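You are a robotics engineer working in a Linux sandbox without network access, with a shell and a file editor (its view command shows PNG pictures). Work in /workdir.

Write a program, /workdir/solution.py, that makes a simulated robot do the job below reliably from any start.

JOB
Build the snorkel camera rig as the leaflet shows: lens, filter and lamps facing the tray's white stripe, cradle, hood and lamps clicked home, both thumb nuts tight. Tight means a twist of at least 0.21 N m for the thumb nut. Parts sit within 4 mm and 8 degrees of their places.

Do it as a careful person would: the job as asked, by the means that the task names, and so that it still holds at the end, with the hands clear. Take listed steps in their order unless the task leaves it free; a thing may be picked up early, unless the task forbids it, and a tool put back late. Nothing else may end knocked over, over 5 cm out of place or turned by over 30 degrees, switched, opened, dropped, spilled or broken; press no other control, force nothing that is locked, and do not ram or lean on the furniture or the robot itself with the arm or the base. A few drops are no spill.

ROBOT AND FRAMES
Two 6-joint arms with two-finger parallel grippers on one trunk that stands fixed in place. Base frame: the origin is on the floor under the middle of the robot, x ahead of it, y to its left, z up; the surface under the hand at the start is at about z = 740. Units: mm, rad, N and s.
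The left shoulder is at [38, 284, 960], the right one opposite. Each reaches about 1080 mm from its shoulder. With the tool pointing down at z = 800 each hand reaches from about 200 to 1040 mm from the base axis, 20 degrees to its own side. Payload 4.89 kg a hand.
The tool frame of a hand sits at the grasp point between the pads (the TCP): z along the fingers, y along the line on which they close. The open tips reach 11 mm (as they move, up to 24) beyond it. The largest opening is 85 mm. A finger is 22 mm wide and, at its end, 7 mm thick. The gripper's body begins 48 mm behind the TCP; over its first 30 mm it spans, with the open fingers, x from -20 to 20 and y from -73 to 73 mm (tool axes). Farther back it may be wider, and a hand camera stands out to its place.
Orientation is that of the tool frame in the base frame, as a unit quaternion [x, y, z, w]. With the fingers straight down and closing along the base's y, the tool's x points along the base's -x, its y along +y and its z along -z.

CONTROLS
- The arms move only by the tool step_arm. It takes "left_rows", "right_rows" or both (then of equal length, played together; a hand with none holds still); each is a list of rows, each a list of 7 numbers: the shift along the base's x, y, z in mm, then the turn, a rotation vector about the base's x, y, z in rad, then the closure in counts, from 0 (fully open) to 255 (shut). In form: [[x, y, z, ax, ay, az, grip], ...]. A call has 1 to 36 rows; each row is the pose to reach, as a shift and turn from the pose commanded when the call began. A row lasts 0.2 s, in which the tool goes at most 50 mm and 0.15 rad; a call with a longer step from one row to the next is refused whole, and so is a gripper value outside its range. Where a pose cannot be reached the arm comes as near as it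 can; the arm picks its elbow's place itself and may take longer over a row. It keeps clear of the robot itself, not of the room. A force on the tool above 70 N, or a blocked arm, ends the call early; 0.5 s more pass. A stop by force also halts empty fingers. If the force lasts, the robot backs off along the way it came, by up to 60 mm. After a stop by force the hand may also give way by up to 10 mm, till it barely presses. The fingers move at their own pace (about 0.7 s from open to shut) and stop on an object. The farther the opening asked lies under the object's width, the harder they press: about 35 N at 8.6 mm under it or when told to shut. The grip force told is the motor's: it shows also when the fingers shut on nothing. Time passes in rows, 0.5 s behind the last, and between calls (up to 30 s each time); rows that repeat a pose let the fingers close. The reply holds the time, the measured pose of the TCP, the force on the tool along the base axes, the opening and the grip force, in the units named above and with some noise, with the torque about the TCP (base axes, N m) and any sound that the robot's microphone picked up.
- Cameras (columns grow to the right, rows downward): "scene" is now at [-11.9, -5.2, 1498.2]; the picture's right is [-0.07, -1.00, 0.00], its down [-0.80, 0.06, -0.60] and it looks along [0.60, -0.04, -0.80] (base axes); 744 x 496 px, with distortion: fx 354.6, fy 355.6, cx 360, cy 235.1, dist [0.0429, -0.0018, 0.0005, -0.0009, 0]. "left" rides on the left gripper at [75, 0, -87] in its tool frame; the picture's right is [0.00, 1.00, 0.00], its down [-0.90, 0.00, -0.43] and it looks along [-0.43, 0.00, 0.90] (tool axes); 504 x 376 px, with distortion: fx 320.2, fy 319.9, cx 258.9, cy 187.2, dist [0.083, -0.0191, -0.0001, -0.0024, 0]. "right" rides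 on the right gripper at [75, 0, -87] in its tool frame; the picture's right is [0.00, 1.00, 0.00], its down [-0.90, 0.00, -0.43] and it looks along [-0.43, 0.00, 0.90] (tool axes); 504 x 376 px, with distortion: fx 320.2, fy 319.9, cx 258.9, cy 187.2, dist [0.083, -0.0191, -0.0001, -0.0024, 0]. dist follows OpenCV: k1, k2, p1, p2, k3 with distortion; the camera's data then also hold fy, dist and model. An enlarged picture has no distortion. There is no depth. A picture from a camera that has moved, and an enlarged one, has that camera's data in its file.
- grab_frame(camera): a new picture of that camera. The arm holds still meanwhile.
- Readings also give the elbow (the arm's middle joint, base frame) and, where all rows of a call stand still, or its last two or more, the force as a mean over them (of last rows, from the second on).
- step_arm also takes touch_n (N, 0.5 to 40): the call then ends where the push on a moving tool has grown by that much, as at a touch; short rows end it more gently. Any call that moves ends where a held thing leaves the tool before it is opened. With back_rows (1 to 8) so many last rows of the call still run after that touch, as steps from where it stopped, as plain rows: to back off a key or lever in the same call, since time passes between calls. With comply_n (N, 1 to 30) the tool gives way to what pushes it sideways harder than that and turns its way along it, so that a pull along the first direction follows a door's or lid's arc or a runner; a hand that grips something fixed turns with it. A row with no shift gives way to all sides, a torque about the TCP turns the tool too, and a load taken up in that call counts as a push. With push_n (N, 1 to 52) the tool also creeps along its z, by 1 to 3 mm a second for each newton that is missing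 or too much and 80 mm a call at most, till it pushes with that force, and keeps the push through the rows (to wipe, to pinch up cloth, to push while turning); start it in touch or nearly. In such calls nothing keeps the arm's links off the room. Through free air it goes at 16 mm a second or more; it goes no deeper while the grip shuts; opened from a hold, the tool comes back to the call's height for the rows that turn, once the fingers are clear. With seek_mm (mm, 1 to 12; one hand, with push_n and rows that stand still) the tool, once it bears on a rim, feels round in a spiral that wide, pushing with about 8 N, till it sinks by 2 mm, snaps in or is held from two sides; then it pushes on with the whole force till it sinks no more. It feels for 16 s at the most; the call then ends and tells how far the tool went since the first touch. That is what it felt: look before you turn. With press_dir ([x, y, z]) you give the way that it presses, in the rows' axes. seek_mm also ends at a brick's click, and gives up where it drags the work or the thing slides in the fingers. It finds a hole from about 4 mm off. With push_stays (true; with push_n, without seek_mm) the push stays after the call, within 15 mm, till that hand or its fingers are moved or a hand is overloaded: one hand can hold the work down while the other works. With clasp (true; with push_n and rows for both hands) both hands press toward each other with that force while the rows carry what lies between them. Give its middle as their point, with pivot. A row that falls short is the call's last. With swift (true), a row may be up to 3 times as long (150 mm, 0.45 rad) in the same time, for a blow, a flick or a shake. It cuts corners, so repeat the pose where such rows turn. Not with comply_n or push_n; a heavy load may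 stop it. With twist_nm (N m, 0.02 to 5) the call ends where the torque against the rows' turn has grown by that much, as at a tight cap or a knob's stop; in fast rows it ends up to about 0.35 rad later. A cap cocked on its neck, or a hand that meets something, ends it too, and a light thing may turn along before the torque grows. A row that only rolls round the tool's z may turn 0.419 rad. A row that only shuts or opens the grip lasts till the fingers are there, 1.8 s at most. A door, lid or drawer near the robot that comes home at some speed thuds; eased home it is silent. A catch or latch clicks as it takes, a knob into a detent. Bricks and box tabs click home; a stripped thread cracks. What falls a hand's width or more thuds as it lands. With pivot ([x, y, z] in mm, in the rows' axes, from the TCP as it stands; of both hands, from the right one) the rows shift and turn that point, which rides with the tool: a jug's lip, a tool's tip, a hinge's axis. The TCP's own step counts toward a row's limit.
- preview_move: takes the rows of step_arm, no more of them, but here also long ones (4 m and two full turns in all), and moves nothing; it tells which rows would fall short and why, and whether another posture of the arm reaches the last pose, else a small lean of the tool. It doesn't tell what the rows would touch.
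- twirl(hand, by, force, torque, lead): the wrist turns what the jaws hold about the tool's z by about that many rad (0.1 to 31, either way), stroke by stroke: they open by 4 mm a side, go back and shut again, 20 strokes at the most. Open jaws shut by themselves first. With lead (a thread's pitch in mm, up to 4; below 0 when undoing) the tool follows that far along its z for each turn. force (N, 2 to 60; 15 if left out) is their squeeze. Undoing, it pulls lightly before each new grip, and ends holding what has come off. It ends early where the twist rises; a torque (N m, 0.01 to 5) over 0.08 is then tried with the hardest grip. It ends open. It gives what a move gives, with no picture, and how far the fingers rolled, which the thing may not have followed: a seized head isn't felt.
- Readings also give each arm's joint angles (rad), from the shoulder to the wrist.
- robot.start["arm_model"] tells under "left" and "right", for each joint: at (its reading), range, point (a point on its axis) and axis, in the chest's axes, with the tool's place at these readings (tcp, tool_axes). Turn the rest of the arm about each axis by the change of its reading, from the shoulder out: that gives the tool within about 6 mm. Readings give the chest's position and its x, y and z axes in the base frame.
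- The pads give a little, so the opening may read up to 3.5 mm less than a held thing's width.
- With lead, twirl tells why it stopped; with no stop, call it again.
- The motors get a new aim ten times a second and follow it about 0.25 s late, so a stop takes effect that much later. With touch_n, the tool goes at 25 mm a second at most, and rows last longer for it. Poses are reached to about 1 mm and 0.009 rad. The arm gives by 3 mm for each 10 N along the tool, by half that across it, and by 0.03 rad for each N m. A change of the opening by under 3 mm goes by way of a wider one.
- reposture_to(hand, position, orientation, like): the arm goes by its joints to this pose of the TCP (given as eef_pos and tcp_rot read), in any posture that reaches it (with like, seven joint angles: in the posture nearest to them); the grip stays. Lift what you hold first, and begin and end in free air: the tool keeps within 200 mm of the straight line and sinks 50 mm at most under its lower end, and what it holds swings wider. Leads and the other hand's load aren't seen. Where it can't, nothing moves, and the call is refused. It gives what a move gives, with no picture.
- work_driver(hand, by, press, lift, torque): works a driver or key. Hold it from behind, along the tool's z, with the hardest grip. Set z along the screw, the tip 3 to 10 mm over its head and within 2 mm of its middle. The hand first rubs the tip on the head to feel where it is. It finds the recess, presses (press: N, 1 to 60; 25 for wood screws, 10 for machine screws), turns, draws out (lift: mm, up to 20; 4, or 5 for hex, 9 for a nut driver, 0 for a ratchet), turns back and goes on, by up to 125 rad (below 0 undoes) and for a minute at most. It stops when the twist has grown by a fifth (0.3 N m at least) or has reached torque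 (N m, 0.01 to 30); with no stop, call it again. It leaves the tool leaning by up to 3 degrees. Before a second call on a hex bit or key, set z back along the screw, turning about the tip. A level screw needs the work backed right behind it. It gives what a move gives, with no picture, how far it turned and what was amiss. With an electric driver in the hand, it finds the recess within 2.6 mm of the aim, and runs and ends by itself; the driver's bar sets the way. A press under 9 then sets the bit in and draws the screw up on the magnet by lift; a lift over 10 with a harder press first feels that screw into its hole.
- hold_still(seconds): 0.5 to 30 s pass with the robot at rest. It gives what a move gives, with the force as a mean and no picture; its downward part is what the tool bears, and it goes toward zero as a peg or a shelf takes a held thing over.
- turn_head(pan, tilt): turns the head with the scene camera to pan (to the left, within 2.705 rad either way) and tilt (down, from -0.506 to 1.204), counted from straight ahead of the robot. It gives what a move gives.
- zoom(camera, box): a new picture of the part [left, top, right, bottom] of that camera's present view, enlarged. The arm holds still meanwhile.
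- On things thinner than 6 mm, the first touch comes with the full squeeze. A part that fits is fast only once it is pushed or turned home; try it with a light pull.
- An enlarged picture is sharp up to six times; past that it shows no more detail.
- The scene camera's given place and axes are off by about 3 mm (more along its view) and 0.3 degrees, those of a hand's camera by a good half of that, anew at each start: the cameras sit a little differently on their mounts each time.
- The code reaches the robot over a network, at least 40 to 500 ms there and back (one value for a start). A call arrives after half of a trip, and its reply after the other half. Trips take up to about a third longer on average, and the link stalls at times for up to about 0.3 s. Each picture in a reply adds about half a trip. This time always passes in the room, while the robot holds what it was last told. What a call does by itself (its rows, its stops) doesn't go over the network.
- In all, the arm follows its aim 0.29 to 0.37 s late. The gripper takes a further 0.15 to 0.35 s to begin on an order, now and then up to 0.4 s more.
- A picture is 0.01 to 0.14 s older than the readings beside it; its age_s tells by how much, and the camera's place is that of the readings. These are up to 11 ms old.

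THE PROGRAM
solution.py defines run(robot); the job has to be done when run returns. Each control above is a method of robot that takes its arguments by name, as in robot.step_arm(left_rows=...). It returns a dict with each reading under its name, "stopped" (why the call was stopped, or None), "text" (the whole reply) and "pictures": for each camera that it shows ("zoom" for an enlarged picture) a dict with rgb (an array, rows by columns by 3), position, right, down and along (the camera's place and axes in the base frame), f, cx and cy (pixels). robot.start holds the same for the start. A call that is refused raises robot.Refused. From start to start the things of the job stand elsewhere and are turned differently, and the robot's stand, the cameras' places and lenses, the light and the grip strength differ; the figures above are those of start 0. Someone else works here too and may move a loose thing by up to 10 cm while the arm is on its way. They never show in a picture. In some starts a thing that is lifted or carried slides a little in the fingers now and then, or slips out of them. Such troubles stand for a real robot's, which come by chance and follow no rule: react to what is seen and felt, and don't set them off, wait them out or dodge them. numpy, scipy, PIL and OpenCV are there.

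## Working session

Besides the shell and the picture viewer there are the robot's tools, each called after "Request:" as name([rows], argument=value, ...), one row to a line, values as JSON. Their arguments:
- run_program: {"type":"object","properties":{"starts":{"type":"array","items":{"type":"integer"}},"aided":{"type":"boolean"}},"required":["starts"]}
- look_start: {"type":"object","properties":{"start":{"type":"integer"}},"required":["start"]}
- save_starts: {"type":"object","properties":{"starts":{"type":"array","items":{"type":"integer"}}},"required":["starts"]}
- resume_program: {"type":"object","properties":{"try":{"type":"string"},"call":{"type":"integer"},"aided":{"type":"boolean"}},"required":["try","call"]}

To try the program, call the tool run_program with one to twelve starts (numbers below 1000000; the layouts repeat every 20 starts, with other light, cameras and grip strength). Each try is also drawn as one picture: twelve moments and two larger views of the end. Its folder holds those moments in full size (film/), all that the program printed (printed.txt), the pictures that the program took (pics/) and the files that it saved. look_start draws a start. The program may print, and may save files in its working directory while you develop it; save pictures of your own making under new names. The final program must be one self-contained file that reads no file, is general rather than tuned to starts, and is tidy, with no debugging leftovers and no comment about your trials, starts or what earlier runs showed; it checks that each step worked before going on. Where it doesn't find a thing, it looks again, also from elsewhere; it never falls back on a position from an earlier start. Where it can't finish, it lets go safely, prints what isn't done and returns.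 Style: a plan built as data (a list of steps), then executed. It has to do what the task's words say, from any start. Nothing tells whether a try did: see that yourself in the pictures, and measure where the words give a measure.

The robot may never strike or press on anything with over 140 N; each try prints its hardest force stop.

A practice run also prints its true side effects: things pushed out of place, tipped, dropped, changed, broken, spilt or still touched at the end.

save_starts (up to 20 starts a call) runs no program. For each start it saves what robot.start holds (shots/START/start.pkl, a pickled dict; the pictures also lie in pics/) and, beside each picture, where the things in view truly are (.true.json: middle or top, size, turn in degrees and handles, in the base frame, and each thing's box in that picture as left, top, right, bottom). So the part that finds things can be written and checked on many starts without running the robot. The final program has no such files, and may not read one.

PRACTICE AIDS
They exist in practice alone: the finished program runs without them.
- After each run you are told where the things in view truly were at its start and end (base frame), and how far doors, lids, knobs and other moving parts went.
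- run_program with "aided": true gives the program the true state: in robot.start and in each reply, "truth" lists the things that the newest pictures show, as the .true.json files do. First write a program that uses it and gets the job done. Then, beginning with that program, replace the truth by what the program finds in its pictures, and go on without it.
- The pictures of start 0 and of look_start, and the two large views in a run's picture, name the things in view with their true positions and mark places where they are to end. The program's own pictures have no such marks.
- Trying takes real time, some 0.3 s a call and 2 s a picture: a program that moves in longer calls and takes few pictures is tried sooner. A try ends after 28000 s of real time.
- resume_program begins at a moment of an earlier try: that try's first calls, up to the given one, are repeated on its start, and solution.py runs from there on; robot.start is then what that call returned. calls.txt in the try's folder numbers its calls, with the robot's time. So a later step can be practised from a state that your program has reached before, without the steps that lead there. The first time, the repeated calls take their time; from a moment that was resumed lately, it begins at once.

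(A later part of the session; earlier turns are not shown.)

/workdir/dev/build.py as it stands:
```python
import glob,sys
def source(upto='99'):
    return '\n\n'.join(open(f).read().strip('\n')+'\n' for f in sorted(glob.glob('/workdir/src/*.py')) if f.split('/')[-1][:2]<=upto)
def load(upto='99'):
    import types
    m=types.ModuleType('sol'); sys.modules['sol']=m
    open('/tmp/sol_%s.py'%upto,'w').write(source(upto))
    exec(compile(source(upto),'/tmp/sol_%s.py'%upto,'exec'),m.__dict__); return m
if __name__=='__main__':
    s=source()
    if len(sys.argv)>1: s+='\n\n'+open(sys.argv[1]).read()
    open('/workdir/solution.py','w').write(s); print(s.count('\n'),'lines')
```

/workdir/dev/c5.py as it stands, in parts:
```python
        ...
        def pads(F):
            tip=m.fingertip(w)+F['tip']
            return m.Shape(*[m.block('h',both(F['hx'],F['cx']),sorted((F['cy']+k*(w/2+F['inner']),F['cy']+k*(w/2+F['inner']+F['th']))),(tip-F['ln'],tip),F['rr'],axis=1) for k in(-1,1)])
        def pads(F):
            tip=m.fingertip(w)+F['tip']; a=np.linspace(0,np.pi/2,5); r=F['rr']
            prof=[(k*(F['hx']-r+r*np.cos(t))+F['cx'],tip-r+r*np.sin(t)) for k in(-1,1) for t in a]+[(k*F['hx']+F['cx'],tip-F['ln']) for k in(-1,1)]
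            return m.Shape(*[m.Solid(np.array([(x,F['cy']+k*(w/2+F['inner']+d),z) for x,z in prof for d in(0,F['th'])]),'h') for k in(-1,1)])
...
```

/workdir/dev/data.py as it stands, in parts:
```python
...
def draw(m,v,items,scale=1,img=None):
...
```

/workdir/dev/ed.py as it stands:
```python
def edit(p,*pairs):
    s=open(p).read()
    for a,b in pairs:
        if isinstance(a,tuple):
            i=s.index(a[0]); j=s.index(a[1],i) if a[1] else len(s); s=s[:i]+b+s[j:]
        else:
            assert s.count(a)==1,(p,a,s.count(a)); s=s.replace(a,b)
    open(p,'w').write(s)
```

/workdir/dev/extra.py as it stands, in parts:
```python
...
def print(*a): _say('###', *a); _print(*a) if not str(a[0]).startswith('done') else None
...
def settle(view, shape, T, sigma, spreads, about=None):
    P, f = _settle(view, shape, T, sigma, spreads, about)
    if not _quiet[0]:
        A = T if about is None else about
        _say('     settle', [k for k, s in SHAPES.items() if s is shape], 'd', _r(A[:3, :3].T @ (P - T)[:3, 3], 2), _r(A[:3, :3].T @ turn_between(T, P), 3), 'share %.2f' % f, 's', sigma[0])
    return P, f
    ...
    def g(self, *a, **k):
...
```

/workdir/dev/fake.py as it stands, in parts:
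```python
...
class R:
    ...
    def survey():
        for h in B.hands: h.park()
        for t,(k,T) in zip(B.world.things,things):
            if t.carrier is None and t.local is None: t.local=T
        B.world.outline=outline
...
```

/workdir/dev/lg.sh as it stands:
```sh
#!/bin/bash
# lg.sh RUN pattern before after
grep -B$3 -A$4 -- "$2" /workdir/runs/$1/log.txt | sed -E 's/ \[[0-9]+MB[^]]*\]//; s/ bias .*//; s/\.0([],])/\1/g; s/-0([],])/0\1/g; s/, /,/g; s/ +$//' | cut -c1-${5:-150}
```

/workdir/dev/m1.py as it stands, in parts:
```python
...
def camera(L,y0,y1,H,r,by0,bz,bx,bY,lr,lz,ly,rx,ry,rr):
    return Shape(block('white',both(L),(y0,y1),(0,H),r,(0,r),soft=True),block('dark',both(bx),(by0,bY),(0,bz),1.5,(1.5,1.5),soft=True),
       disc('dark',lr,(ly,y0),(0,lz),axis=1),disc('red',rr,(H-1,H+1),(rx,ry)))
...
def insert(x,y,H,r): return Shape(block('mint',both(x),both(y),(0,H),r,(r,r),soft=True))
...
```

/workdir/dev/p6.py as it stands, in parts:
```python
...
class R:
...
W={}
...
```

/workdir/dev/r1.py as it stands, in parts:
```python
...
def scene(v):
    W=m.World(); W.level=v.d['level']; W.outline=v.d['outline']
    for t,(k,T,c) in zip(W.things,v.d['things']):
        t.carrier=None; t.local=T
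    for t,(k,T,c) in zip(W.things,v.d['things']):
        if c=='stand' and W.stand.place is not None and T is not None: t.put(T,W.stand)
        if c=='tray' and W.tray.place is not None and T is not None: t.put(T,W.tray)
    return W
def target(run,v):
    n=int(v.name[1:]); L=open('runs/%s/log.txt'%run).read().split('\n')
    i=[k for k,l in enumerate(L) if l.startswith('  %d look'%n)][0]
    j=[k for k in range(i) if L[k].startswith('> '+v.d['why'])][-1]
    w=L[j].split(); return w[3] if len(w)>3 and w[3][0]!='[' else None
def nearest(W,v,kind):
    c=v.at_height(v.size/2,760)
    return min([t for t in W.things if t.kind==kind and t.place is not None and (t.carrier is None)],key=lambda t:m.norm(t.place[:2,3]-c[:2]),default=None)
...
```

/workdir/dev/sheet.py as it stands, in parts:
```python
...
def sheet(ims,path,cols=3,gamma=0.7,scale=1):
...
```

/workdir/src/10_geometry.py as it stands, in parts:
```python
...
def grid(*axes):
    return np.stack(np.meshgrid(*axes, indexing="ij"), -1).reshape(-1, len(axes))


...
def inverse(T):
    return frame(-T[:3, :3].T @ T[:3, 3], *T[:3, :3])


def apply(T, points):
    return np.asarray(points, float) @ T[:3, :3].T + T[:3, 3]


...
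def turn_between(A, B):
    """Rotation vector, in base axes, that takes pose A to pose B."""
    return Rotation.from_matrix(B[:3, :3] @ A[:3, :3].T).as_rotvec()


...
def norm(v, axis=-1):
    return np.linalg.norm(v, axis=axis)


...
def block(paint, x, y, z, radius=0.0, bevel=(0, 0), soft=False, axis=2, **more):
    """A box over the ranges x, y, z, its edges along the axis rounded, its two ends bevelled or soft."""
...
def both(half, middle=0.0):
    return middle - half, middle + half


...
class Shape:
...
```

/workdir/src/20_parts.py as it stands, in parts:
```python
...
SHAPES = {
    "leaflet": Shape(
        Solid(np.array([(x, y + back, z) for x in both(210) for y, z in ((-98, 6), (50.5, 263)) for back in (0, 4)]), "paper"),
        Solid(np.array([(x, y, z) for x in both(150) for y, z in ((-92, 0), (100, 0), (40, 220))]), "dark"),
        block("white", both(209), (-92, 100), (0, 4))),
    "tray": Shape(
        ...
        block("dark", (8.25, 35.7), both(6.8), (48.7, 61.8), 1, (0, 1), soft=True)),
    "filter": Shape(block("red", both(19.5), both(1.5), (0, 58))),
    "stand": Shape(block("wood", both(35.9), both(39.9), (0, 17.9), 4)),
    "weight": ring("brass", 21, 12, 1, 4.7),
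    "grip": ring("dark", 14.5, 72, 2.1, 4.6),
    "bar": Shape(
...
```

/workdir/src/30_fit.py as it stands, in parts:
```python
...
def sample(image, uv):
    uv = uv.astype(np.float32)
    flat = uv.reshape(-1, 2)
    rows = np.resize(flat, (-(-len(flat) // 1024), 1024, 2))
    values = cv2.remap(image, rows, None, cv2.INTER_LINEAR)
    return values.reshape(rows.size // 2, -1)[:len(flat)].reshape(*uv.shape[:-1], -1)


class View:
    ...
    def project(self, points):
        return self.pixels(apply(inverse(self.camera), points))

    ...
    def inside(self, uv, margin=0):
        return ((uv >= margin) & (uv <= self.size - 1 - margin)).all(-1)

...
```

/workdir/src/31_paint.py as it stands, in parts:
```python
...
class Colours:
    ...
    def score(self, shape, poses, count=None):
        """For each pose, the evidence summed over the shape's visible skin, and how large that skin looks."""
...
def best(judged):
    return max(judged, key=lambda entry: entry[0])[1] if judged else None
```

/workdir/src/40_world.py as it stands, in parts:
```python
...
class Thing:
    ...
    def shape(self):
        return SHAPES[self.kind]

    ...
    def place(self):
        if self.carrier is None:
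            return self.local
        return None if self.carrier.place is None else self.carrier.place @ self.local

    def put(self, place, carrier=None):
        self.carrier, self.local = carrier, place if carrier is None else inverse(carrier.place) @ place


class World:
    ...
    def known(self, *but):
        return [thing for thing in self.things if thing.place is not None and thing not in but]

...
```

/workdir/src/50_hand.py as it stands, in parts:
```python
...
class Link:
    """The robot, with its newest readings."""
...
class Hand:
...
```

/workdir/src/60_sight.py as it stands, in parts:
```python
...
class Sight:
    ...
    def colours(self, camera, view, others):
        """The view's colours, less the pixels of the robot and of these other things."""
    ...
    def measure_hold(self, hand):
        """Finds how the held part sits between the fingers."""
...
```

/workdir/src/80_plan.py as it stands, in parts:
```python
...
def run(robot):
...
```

```bash
cd /workdir && dev/lg.sh 025_start11 "grip does not go" 62 0 170 | grep -v "^> \|look measure_tray\|look aim" | sed -E "s/\[[0-9.,-]+\] F/F/; s/\{'touch_n': 5\}//; s/stopped in row.*hand\)//" | head -50
```

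```text
     settle ['grip'] d [0.05,-4.59,-2.94] [-0.022,0.032,-0.147] share 0.15 s 5
     settle ['grip'] d [16.36,-14.48,-3.66] [-0.024,0.021,-0.205] share 0.36 s 5
     settle ['grip'] d [16.36,-14.48,-3.66] [-0.024,0.021,-0.205] share 0.36 s 5
     settle ['grip'] d [0.1,-0.22,-0.39] [-0.002,0.003,-0.002] share 0.10 s 0.4
     settle ['tray'] d [2.54,0.73,0] [0,0,-0.002] share 0.42 s 0.6
  272 608s r n2 F [0,0,1] w 27.9 grip@[-113.78,1.58,166.54]
  273 610s r n9 F [0,-1,0] w 27.9 grip@[-114.97,1.91,166.39]  TOUCH
  274 611s r n9 F [1,1,1] w 27.9 grip@[-116.08,2.44,166.3]  TOUCH
  275 612s r n2 F [0,0,0] w 27.9 grip@[-116.56,2.35,182.18]
  276 615s r n7 F [0,0,0] w 27.9 grip@[2.91,-114.11,195.21]
     settle ['tray'] d [-4.71,-0.28,0] [0,0,0.009] share 0.44 s 3.0
  278 look locate
     settle [] d [0.01,-0.01,0] [0,0,0] share 0.67 s 1.0
    at [580.5,-48.2,740.9,-73.6]
     settle ['tray'] d [-0.11,0.01,0] [0,0,0.001] share 0.68 s 1.0
  279 625s r n8 F [0,0,0] w 27.9 grip@[-115.99,-0.49,182.48]
  280 look measure_hold
     settle ['grip'] d [5.89,-4.82,-1.23] [-0.021,0.019,-0.099] share 0.48 s 5
     settle ['grip'] d [0.69,0.11,-1.68] [-0.015,0.031,0.043] share 0.52 s 5
     settle ['grip'] d [-1.27,1.84,-1.24] [-0.018,0.021,0.048] share 0.48 s 5
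     settle ['grip'] d [0.02,0.09,-0.21] [-0.002,0.002,0.001] share 0.35 s 0.4
     settle ['tray'] d [0.12,-0.21,-0.14] [0,0,0.001] share 0.66 s 0.6
  282 628s r n3 F [0,1,0] w 27.9 grip@[-119.35,-0.89,181.33]
  283 629s r n3 F [0,0,0] w 27.9 grip@[-118.07,0.47,171.03] 
  284 630s r n1 F [0,0,-1] w 27.9 grip@[-118.31,-0.27,166.53] 
  285 633s r n9 F [0,0,0] w 27.9 grip@[-118.02,-0.73,146.5]  TOUCH
  286 634s r n1 F [0,1,0] w 27.9 grip@[-118.05,-0.99,146.32]  TOUCH
  287 636s r n3 F [0,0,0] w 27.6 grip@[-117.08,-0.9,182.32]
  288 638s r n7 F [0,1,0] w 27.6 grip@[4.25,-109.3,190.14]
     settle ['tray'] d [-0.24,0.09,0] [0,0,0] share 0.68 s 3.0
  290 641s r n6 F [0,0,0] w 27.6 grip@[-117.66,-0.49,182.34]
  291 look measure_hold
     settle ['grip'] d [4.23,0.74,1.02] [0.003,-0.004,0.065] share 0.73 s 5
     settle ['grip'] d [2.65,-1.49,1.14] [0.006,-0.008,0.018] share 0.49 s 5
     settle ['grip'] d [-2.26,1.35,1.15] [0.005,-0.009,0.01] share 0.50 s 5
     settle ['grip'] d [-0.46,0.11,1.2] [0.006,-0.007,0.005] share 0.54 s 0.4
     settle ['tray'] d [0.05,0.2,0.07] [0,0,-0.001] share 0.57 s 0.6
  293 644s r n2 F [0,0,-1] w 27.6 grip@[-116.89,1.38,177.81]
  294 645s r n2 F [0,1,0] w 27.6 grip@[-118.29,0.78,170.1] 
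  295 646s r n2 F [1,1,0] w 27.6 grip@[-118.01,0.05,167.31] 
  296 649s r n9 F [0,1,0] w 27.6 grip@[-117.32,0.38,142.41] 
  297 650s r n2 F [-1,0,0] w 27.6 grip@[-117.39,0.38,139.39] 
  298 656s r n31 F [-2,1,-1] w 27.6 grip@[-117.71,-0.35,41.01]  TOUCH
  299 657s r n7 F [-3,-1,-2] w 27.6 grip@[-117.89,-0.41,40.51]  TOUCH
  300 659s r n7 F [0,0,-1] w 27.6 grip@[-118.63,0.57,181.82]
  301 662s r n6 F [0,0,0] w 27.6 grip@[3.68,-108.89,186.42]
     settle ['tray'] d [0.04,0.13,0] [0,0,-0.001] share 0.67 s 3.0
### grip: the grip does not go onto its seat
```

```bash
cd /workdir && export OMP_NUM_THREADS=1 OPENBLAS_NUM_THREADS=1 && dev/lg.sh 025_start11 "grip does not go" 78 0 170 | head -16 | grep -v "^> " | sed -E "s/\{'touch_n': 5\}//; s/stopped in row.*hand\)//"; python - <<'EOF'
import sys; sys.path.insert(0,'dev')
import build,views,data,sheet,numpy as np
m=build.load()
ims=[]
for r,n,kinds in (('025_start11',270,'grip'),('025_start11',271,'grip,tray'),('025_start11',280,'grip'),('025_start4',346,'nut'),('025_start8',132,'filter'),('025_start8',133,'filter,hood')):
    v=views.load(m,'runs/%s/v%04d.pkl'%(r,n))
    ims.append(data.draw(m,v,[(m.SHAPES[k],T) for k,T,c in v.d['things'] if k in kinds.split(',') and T is not None],1))
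sheet.sheet(ims,'pics/q5.png',3,1)
EOF
```

```text
  261 look locate
     settle ['grip'] d [0,0.01,0] [0,0,-0.001] share 0.64 s 1.0
    at [902.8,-279.4,740.9,3.1]
  262 591s r n2 [895.2,-280.5,898] F [1,-1,0] w 45.0
  263 594s r n6 [895.3,-280.4,845.5] F [0,1,-1] w 45.0  {'touch_n': 7}
  264 look confirm
     settle ['grip'] d [0.28,0.01,0] [0,0,0.001] share 0.74 s 1.0
  265 596s r n4 [897,-278.5,811.2] F [0,0,0] w 45.0  {'touch_n': 7}
  266 597s r n1 [896.9,-279.3,812.2] F [-1,1,0] w 45.0
  267 600s r n1 [896.9,-279.3,812.3] F [0,-1,0] w 28.3
  268 602s r n5 [895.8,-279,901.5] F [0,1,0] w 27.7 grip@[296.76,260.05,89.2]
  269 606s r n13 [543.5,58.5,995.9] F [0,0,2] w 27.9 grip@[-118.31,-1.19,183.58]
  270 look measure_hold
```

View /workdir/pics/q5.png

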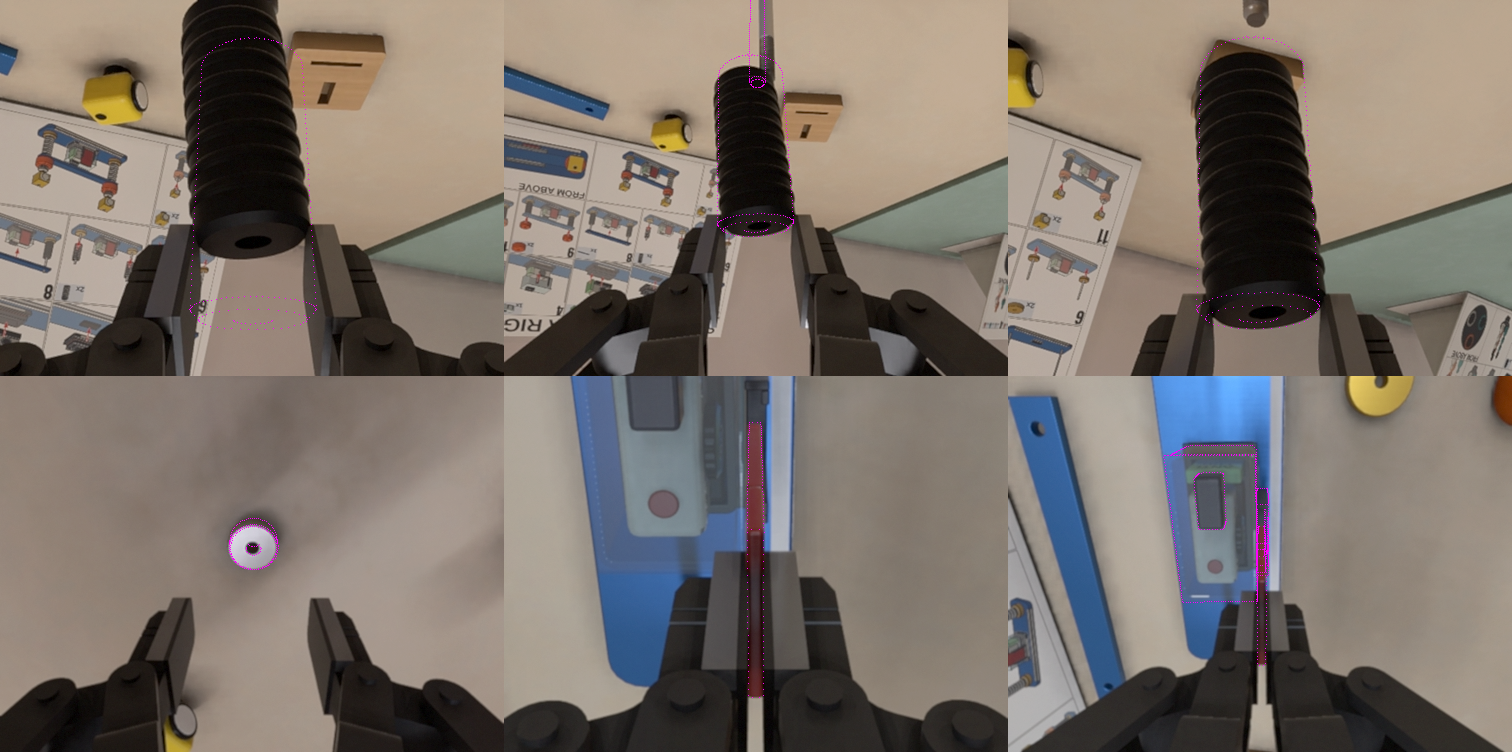

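```bash
cd /workdir && export OMP_NUM_THREADS=1 OPENBLAS_NUM_THREADS=1 && cat > dev/r6.py <<'EOF'
import sys; sys.path.insert(0,'dev')
import r1,views,data,sheet,numpy as np,cv2
m=r1.m; ims=[]
for r in ('025_start8','025_start9','025_start10','025_start19'):
    V=views.run(m,r); got=set()
    for v in V:
        T,c=[(T,c) for k,T,c in v.d['things'] if k=='filter'][0]; why=v.d['why']
        if why in got: continue
        if (why=='measure_hold' and c in('left','right')) or (why=='locate' and r1.target(r,v)=='stand' and r in ('025_start8','025_start9','025_start19') ):
            got.add(why)
            uv=v.project(m.apply(T,m.SHAPES['filter'].corners)); c0=(uv.min(0)+uv.max(0))/2; h=max(np.ptp(uv,axis=0)[1]/2+12,np.ptp(uv,axis=0)[0]*.7); s=210/h
            im=cv2.warpAffine((255*(v.rgb/255)**.6).astype(np.uint8),np.array([[s,0,(60 if why!='locate' else 160)-s*c0[0]],[0,s,210-s*c0[1]]]),(120 if why!='locate' else 320,420),flags=cv2.INTER_CUBIC)
            for p in uv: q=(p-c0)*s+((60 if why!='locate' else 160),210); cv2.circle(im,tuple(q.round().astype(int).tolist()),2,(0,255,0),-1)
            ims.append(im)
cv2.imwrite('pics/q5.png',np.hstack(ims)[...,::-1])
EOF
python dev/r6.py
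```

```text
(no output)
```

View /workdir/pics/q5.png

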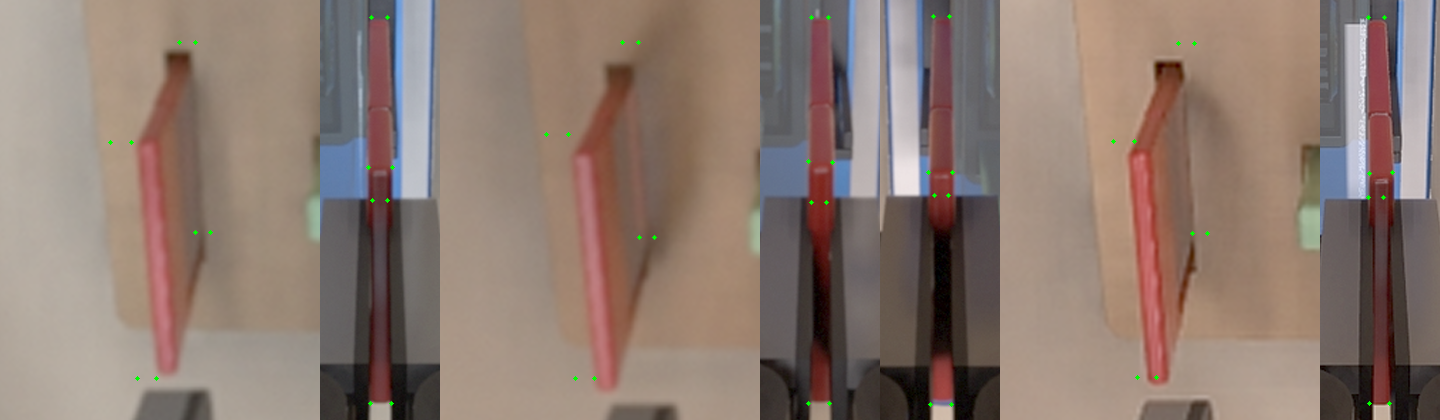

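```bash
cd /workdir && export OMP_NUM_THREADS=1 OPENBLAS_NUM_THREADS=1 && cat > dev/r7.py <<'EOF'
import sys,glob; sys.path.insert(0,'dev')
import r1,views,data,sheet,numpy as np,cv2
m=r1.m; ims=[]; best=[]
for r in ('025_start8','025_start9','025_start10','025_start19','025_start4','025_start15','025_start17','025_start18'):
    for v in views.run(m,r):
        T,c=[(T,c) for k,T,c in v.d['things'] if k=='filter'][0]; why=v.d['why']
        if T is None: continue
        e=m.apply(m.inverse(T),v.camera[:3,3])
        if why=='measure_hold' and c in('left','right'):
            s=np.sign(e[0]); z=np.arange(-3,58.1,.1); P=np.column_stack([0*z+s*19.5,0*z,z]); x=np.arange(0,43,.1); P=np.vstack([P,np.column_stack([s*(19.5-x),0*x,0*x+58])]); t=np.r_[z,58+x]
            L=np.log(m.sample(v.rgb,v.project(m.apply(T,P)))+15); g=m.norm(np.gradient(cv2.GaussianBlur(L,(1,0),0,sigmaY=4),axis=0))
            k=[i for i in range(1,len(g)-1) if g[i]>g[i-1] and g[i]>=g[i+1] and g[i]>.008]
            print(r,e.round(),[(round(t[i],1),int(g[i]*1000)) for i in k])
        elif c=='stand' and v.inside(v.project(m.apply(T,m.SHAPES['filter'].corners)),5).all() and int(v.name[1:])>25: best.append((abs(e[1])/m.norm(e)**2*v.f,v,T))
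for f,v,T in sorted(best,key=lambda b:-b[0])[:4]:
    T=m.settle(v,m.SHAPES['filter'],T,(3,3,0,0,0,.03),(3,2,1,.6))[0]
    G=m.grid(np.arange(62,-2,-1/6),np.arange(-24,24,1/6)); P=np.column_stack([G[:,1],0*G[:,0],G[:,0]])
    ims.append((255*(m.sample(v.rgb,v.project(m.apply(T,P)))/255)**.7).reshape(384,288,3).astype(np.uint8))
cv2.imwrite('pics/q5.png',np.hstack(ims)[...,::-1])
EOF
python dev/r7.py | sed 's/np.float64//g'
```

```text
025_start8 [ 74.   0. 159.] [((0.9), 25), ((39.8), 19), ((40.9), 15), ((57.4), 12), ((58.3), 57), ((59.4), 89), ((64.1), 17), ((66.2), 10), ((79.1), 9), ((80.5), 13), ((89.2), 11), ((96.8), 160)]
025_start8 [ 46.   0. 158.] [((0.5), 13), ((3.5), 9), ((57.7), 23), ((58.6), 30), ((65.5), 53), ((66.5), 134), ((71.4), 15), ((73.2), 19), ((76.1), 13), ((78.2), 12), ((79.8), 19), ((80.9), 15), ((82.0), 13), ((83.7), 9), ((86.6), 13), ((88.3), 12), ((90.7), 25), ((93.5), 12), ((96.4), 243)]
025_start8 [ 74.   0. 158.] [((0.7), 28), ((3.9), 11), ((39.5), 44), ((40.9), 41), ((57.2), 14), ((58.3), 63), ((59.4), 98), ((62.1), 12), ((63.6), 17), ((80.2), 17), ((90.2), 10), ((96.8), 161)]
025_start9 [ 72.   0. 160.] [((1.2), 23), ((3.6), 11), ((38.4), 8), ((39.9), 21), ((57.6), 16), ((58.7), 56), ((59.8), 110), ((66.2), 10), ((68.8), 19), ((70.5), 20), ((73.7), 27), ((76.9), 17), ((86.4), 37), ((89.5), 21), ((95.0), 13), ((96.7), 157)]
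025_start10 [-75.   0. 154.] [((0.7), 20), ((1.7), 19), ((3.9), 14), ((38.0), 18), ((39.2), 24), ((41.6), 8), ((57.0), 23), ((58.1), 52), ((59.1), 40), ((60.8), 15), ((63.6), 28), ((64.6), 29), ((66.6), 58), ((75.8), 9), ((81.3), 11), ((85.2), 22), ((88.1), 82), ((91.2), 8), ((96.2), 102), ((97.3), 94)]
025_start19 [ 79.   2. 161.] [((1.1), 40), ((39.4), 16), ((40.3), 73), ((41.3), 60), ((57.9), 13), ((58.8), 63), ((59.7), 100), ((61.4), 8), ((63.8), 18), ((65.6), 8), ((66.7), 10), ((67.8), 9), ((74.7), 10), ((75.9), 13), ((88.2), 11), ((97.3), 199)]
025_start4 [-75.   1. 160.] [((0.1), 22), ((1.7), 20), ((3.7), 17), ((38.3), 27), ((39.5), 49), ((40.7), 16), ((57.1), 30), ((58.2), 53), ((59.2), 46), ((60.7), 13), ((62.2), 10), ((63.6), 9), ((76.5), 8), ((78.5), 17), ((81.4), 37), ((84.9), 10), ((86.7), 10), ((89.2), 21), ((94.6), 8), ((96.3), 129), ((99.6), 88)]
025_start15 [ 75.   0. 159.] [((3.1), 34), ((40.0), 21), ((41.1), 25), ((42.1), 16), ((58.1), 25), ((59.1), 51), ((60.1), 55), ((64.0), 17), ((65.0), 16), ((66.1), 11), ((68.7), 68), ((85.3), 9), ((89.4), 80), ((97.2), 185)]
025_start17 [-77.  -1. 162.] [((1.6), 28), ((4.7), 10), ((40.8), 42), ((41.8), 34), ((58.9), 64), ((60.1), 120), ((64.3), 8), ((65.3), 11), ((67.1), 15), ((67.9), 13), ((68.3), 13), ((69.6), 12), ((71.4), 9), ((73.0), 9), ((75.9), 10), ((81.2), 13), ((89.7), 11), ((97.4), 127), ((100.2), 127)]
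025_start18 [ 77.  -0. 160.] [((-0.4), 21), ((1.3), 30), ((2.6), 33), ((37.6), 47), ((38.6), 66), ((39.5), 27), ((56.2), 31), ((57.4), 36), ((58.6), 74), ((64.1), 12), ((68.1), 66), ((70.1), 8), ((82.6), 13), ((87.4), 71), ((95.6), 215)]
```

View /workdir/pics/q5.png

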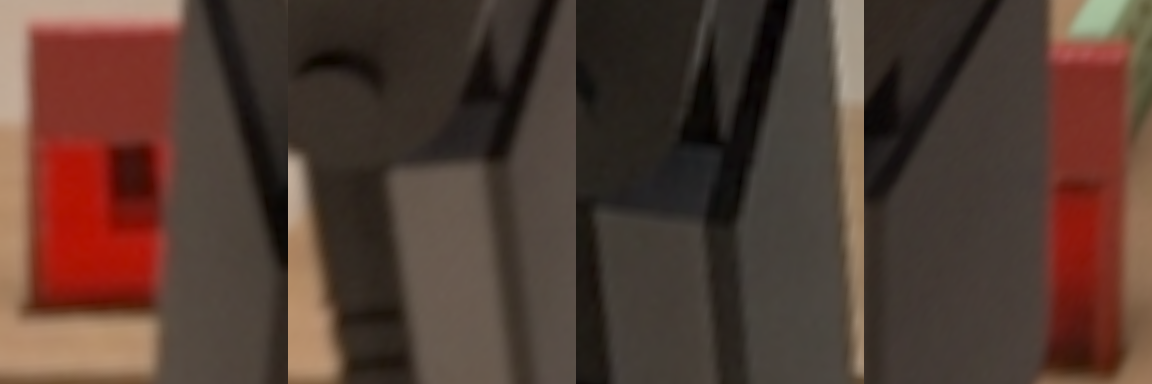

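```bash
cd /workdir && export OMP_NUM_THREADS=1 OPENBLAS_NUM_THREADS=1 && python - <<'EOF'
import sys; sys.path.insert(0,'dev')
from ed import edit
edit('src/20_parts.py',("""    "filter": Shape(block("red", both(19.5), both(1.5), (0, 58))),""",
"""    "filter": Shape(
        block("red", both(19.5), both(1.5), (0.3, 39.5)),
        block("red", both(17), both(1.55), (3, 39.5)),
        block("red", both(19.5), both(1.5), (39.5, 58))),"""))
EOF
cat > dev/r8.py <<'EOF'
"""replay measure_hold; nut colours"""
import sys,types; sys.path.insert(0,'dev')
import r1,views,numpy as np,collections,cv2
m=r1.m; R=collections.defaultdict(list); N=[]
for run in sys.argv[2:]:
    S=m.Sight(None,None,None)
    for v in views.run(m,run):
        why=v.d['why']; W=S.world=r1.scene(v)
        if why=='locate' and 'nut' in sys.argv[1] and r1.target(run,v)=='nut':
            t=r1.nearest(W,v,'nut'); c=S.colours(v.d['side'],v,W.known(t)); T=m.settle(v,t.shape,t.place,(4,4,0,0,0,0),(3,2,1.2,.7))[0]
            a=np.arange(0,6.28,.3); sh=np.log(m.sample(v.rgb,v.project(m.apply(T,np.column_stack([9.5*np.cos(a),9.5*np.sin(a),0*a+14]))))+12)-S.table_colour[v.d['side']]
            (sc,),(ar,)=c.score(t.shape,T[None]); N.append('%.2f %.2f %.2f (%.1f)'%(sh.mean(),(sh[:,0]-sh[:,1]).mean(),(sh[:,2]-sh[:,1]).mean(),sc/ar))
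        if why=='locate': S.colours(v.d['side'],v,W.known()) if v.d['side'] not in S.table_colour else 0
        if why!='measure_hold': continue
        t=[t for t,(k,T,c) in zip(W.things,v.d['things']) if c in('left','right')][0]
        if t.kind not in sys.argv[1] and sys.argv[1]!='all': continue
        h=types.SimpleNamespace(held=t,place=v.d['tool'],look=lambda p:v,side=v.d['side'],grasp=None); P=t.place.copy(); t.put(P,h); pads=h.place@m.SLIDE
        try: S.measure_hold(h); Q=t.place; d=pads[:3,:3].T@(m.apply(Q,t.shape.middle)-m.apply(P,t.shape.middle)); r=pads[:3,:3].T@m.turn_between(P,Q); R[t.kind].append('%.1f,%.1f,%.1f/%d,%d,%d'%(*d,*(100*r).round()))
        except m.Trouble: R[t.kind].append('TROUBLE')
for k in R: print(k,' '.join(R[k]))
print(' | '.join(N))
EOF
python dev/r8.py filter,nut 025_start4 025_start8 025_start9 025_start10 025_start11 025_start13 025_start15 025_start17 025_start18 025_start19 024_start1 024_start7| grep -v "^nut"
cat > dev/mem.py <<'EOF'
import sys,tracemalloc,resource; sys.argv=['',"[]"]; exec(open('dev/p6.py').read().split('W={}')[0])
def rss(): return resource.getrusage(0).ru_maxrss//1024
print('loaded',rss())
for cls,n in ((m.Colours,'__init__'),(m.Colours,'score'),(m.Colours,'spots'),(m.Shape,'hides'),(m.View,'edge_strength'),(m.View,'__init__'),(m,'trace'),(m,'stitch')):
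    def w(f,n):
        def g(*a,**k):
            r0=rss(); r=f(*a,**k)
            if rss()>r0+8: print(n,r0,rss())
            return r
        return g
    setattr(cls,n,w(getattr(cls,n),n))
L=m.Link(R(14)); w=m.World(); S=m.Sight(L,w,[m.Hand(L,w,k) for k in m.SIDES]); v=S.survey(); print(v.size,rss())
EOF
python dev/mem.py 2>&1 | tail -20
```

```text
filter 0.1,0.1,-0.0/0,0,0 -0.0,-0.1,-0.2/0,0,0 0.1,0.1,0.1/0,0,0 -0.0,-0.0,-0.2/0,0,0 0.3,-0.2,0.3/0,0,1 -0.0,-0.0,0.2/0,0,0 0.5,-0.2,0.2/-1,0,-1 -0.1,-0.2,-0.4/0,0,0 1.0,-1.2,0.5/0,0,1 -0.2,-0.2,0.1/0,0,0 1.3,-0.1,0.2/0,0,-1 -0.1,-0.2,-0.4/0,0,0 -0.1,-0.1,0.0/0,0,0 0.0,-0.0,-0.2/0,0,0
0.48 -0.11 0.16 (-0.1) | 0.52 -0.12 0.16 (-0.1) | -0.04 -0.05 0.11 (0.8) | 0.48 -0.12 0.16 (-0.1) | 0.51 -0.12 0.16 (-0.0) | 0.51 -0.12 0.16 (-0.1) | -0.06 -0.04 0.10 (0.9) | -0.25 -0.02 0.08 (1.3) | -0.09 -0.05 0.10 (1.3) | -0.10 -0.04 0.12 (1.5) | -0.02 -0.05 0.11 (0.9) | 0.23 -0.09 0.14 (0.4) | -0.06 -0.04 0.11 (1.4) | -0.10 -0.05 0.13 (1.5) | -0.34 -0.00 0.07 (1.0) | -0.09 -0.04 0.13 (1.5) | 0.01 -0.06 0.12 (1.0) | -0.14 -0.03 0.10 (1.3) | -0.11 -0.05 0.12 (1.4) | -0.04 -0.04 0.11 (1.3) | -0.02 -0.05 0.12 (0.7) | -0.27 -0.02 0.09 (1.1) | 0.40 -0.11 0.15 (-0.1) | 0.43 -0.11 0.15 (-0.1) | 0.04 -0.05 0.12 (1.0) | -0.32 0.00 0.07 (1.1) | -0.05 -0.06 0.13 (1.4) | 0.22 -0.09 0.14 (0.4) | -0.09 -0.04 0.10 (0.6)
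loaded 90
stitch 96 152
__init__ 154 298
edge_strength 300 331
score 332 512
[1446  963] 512
```

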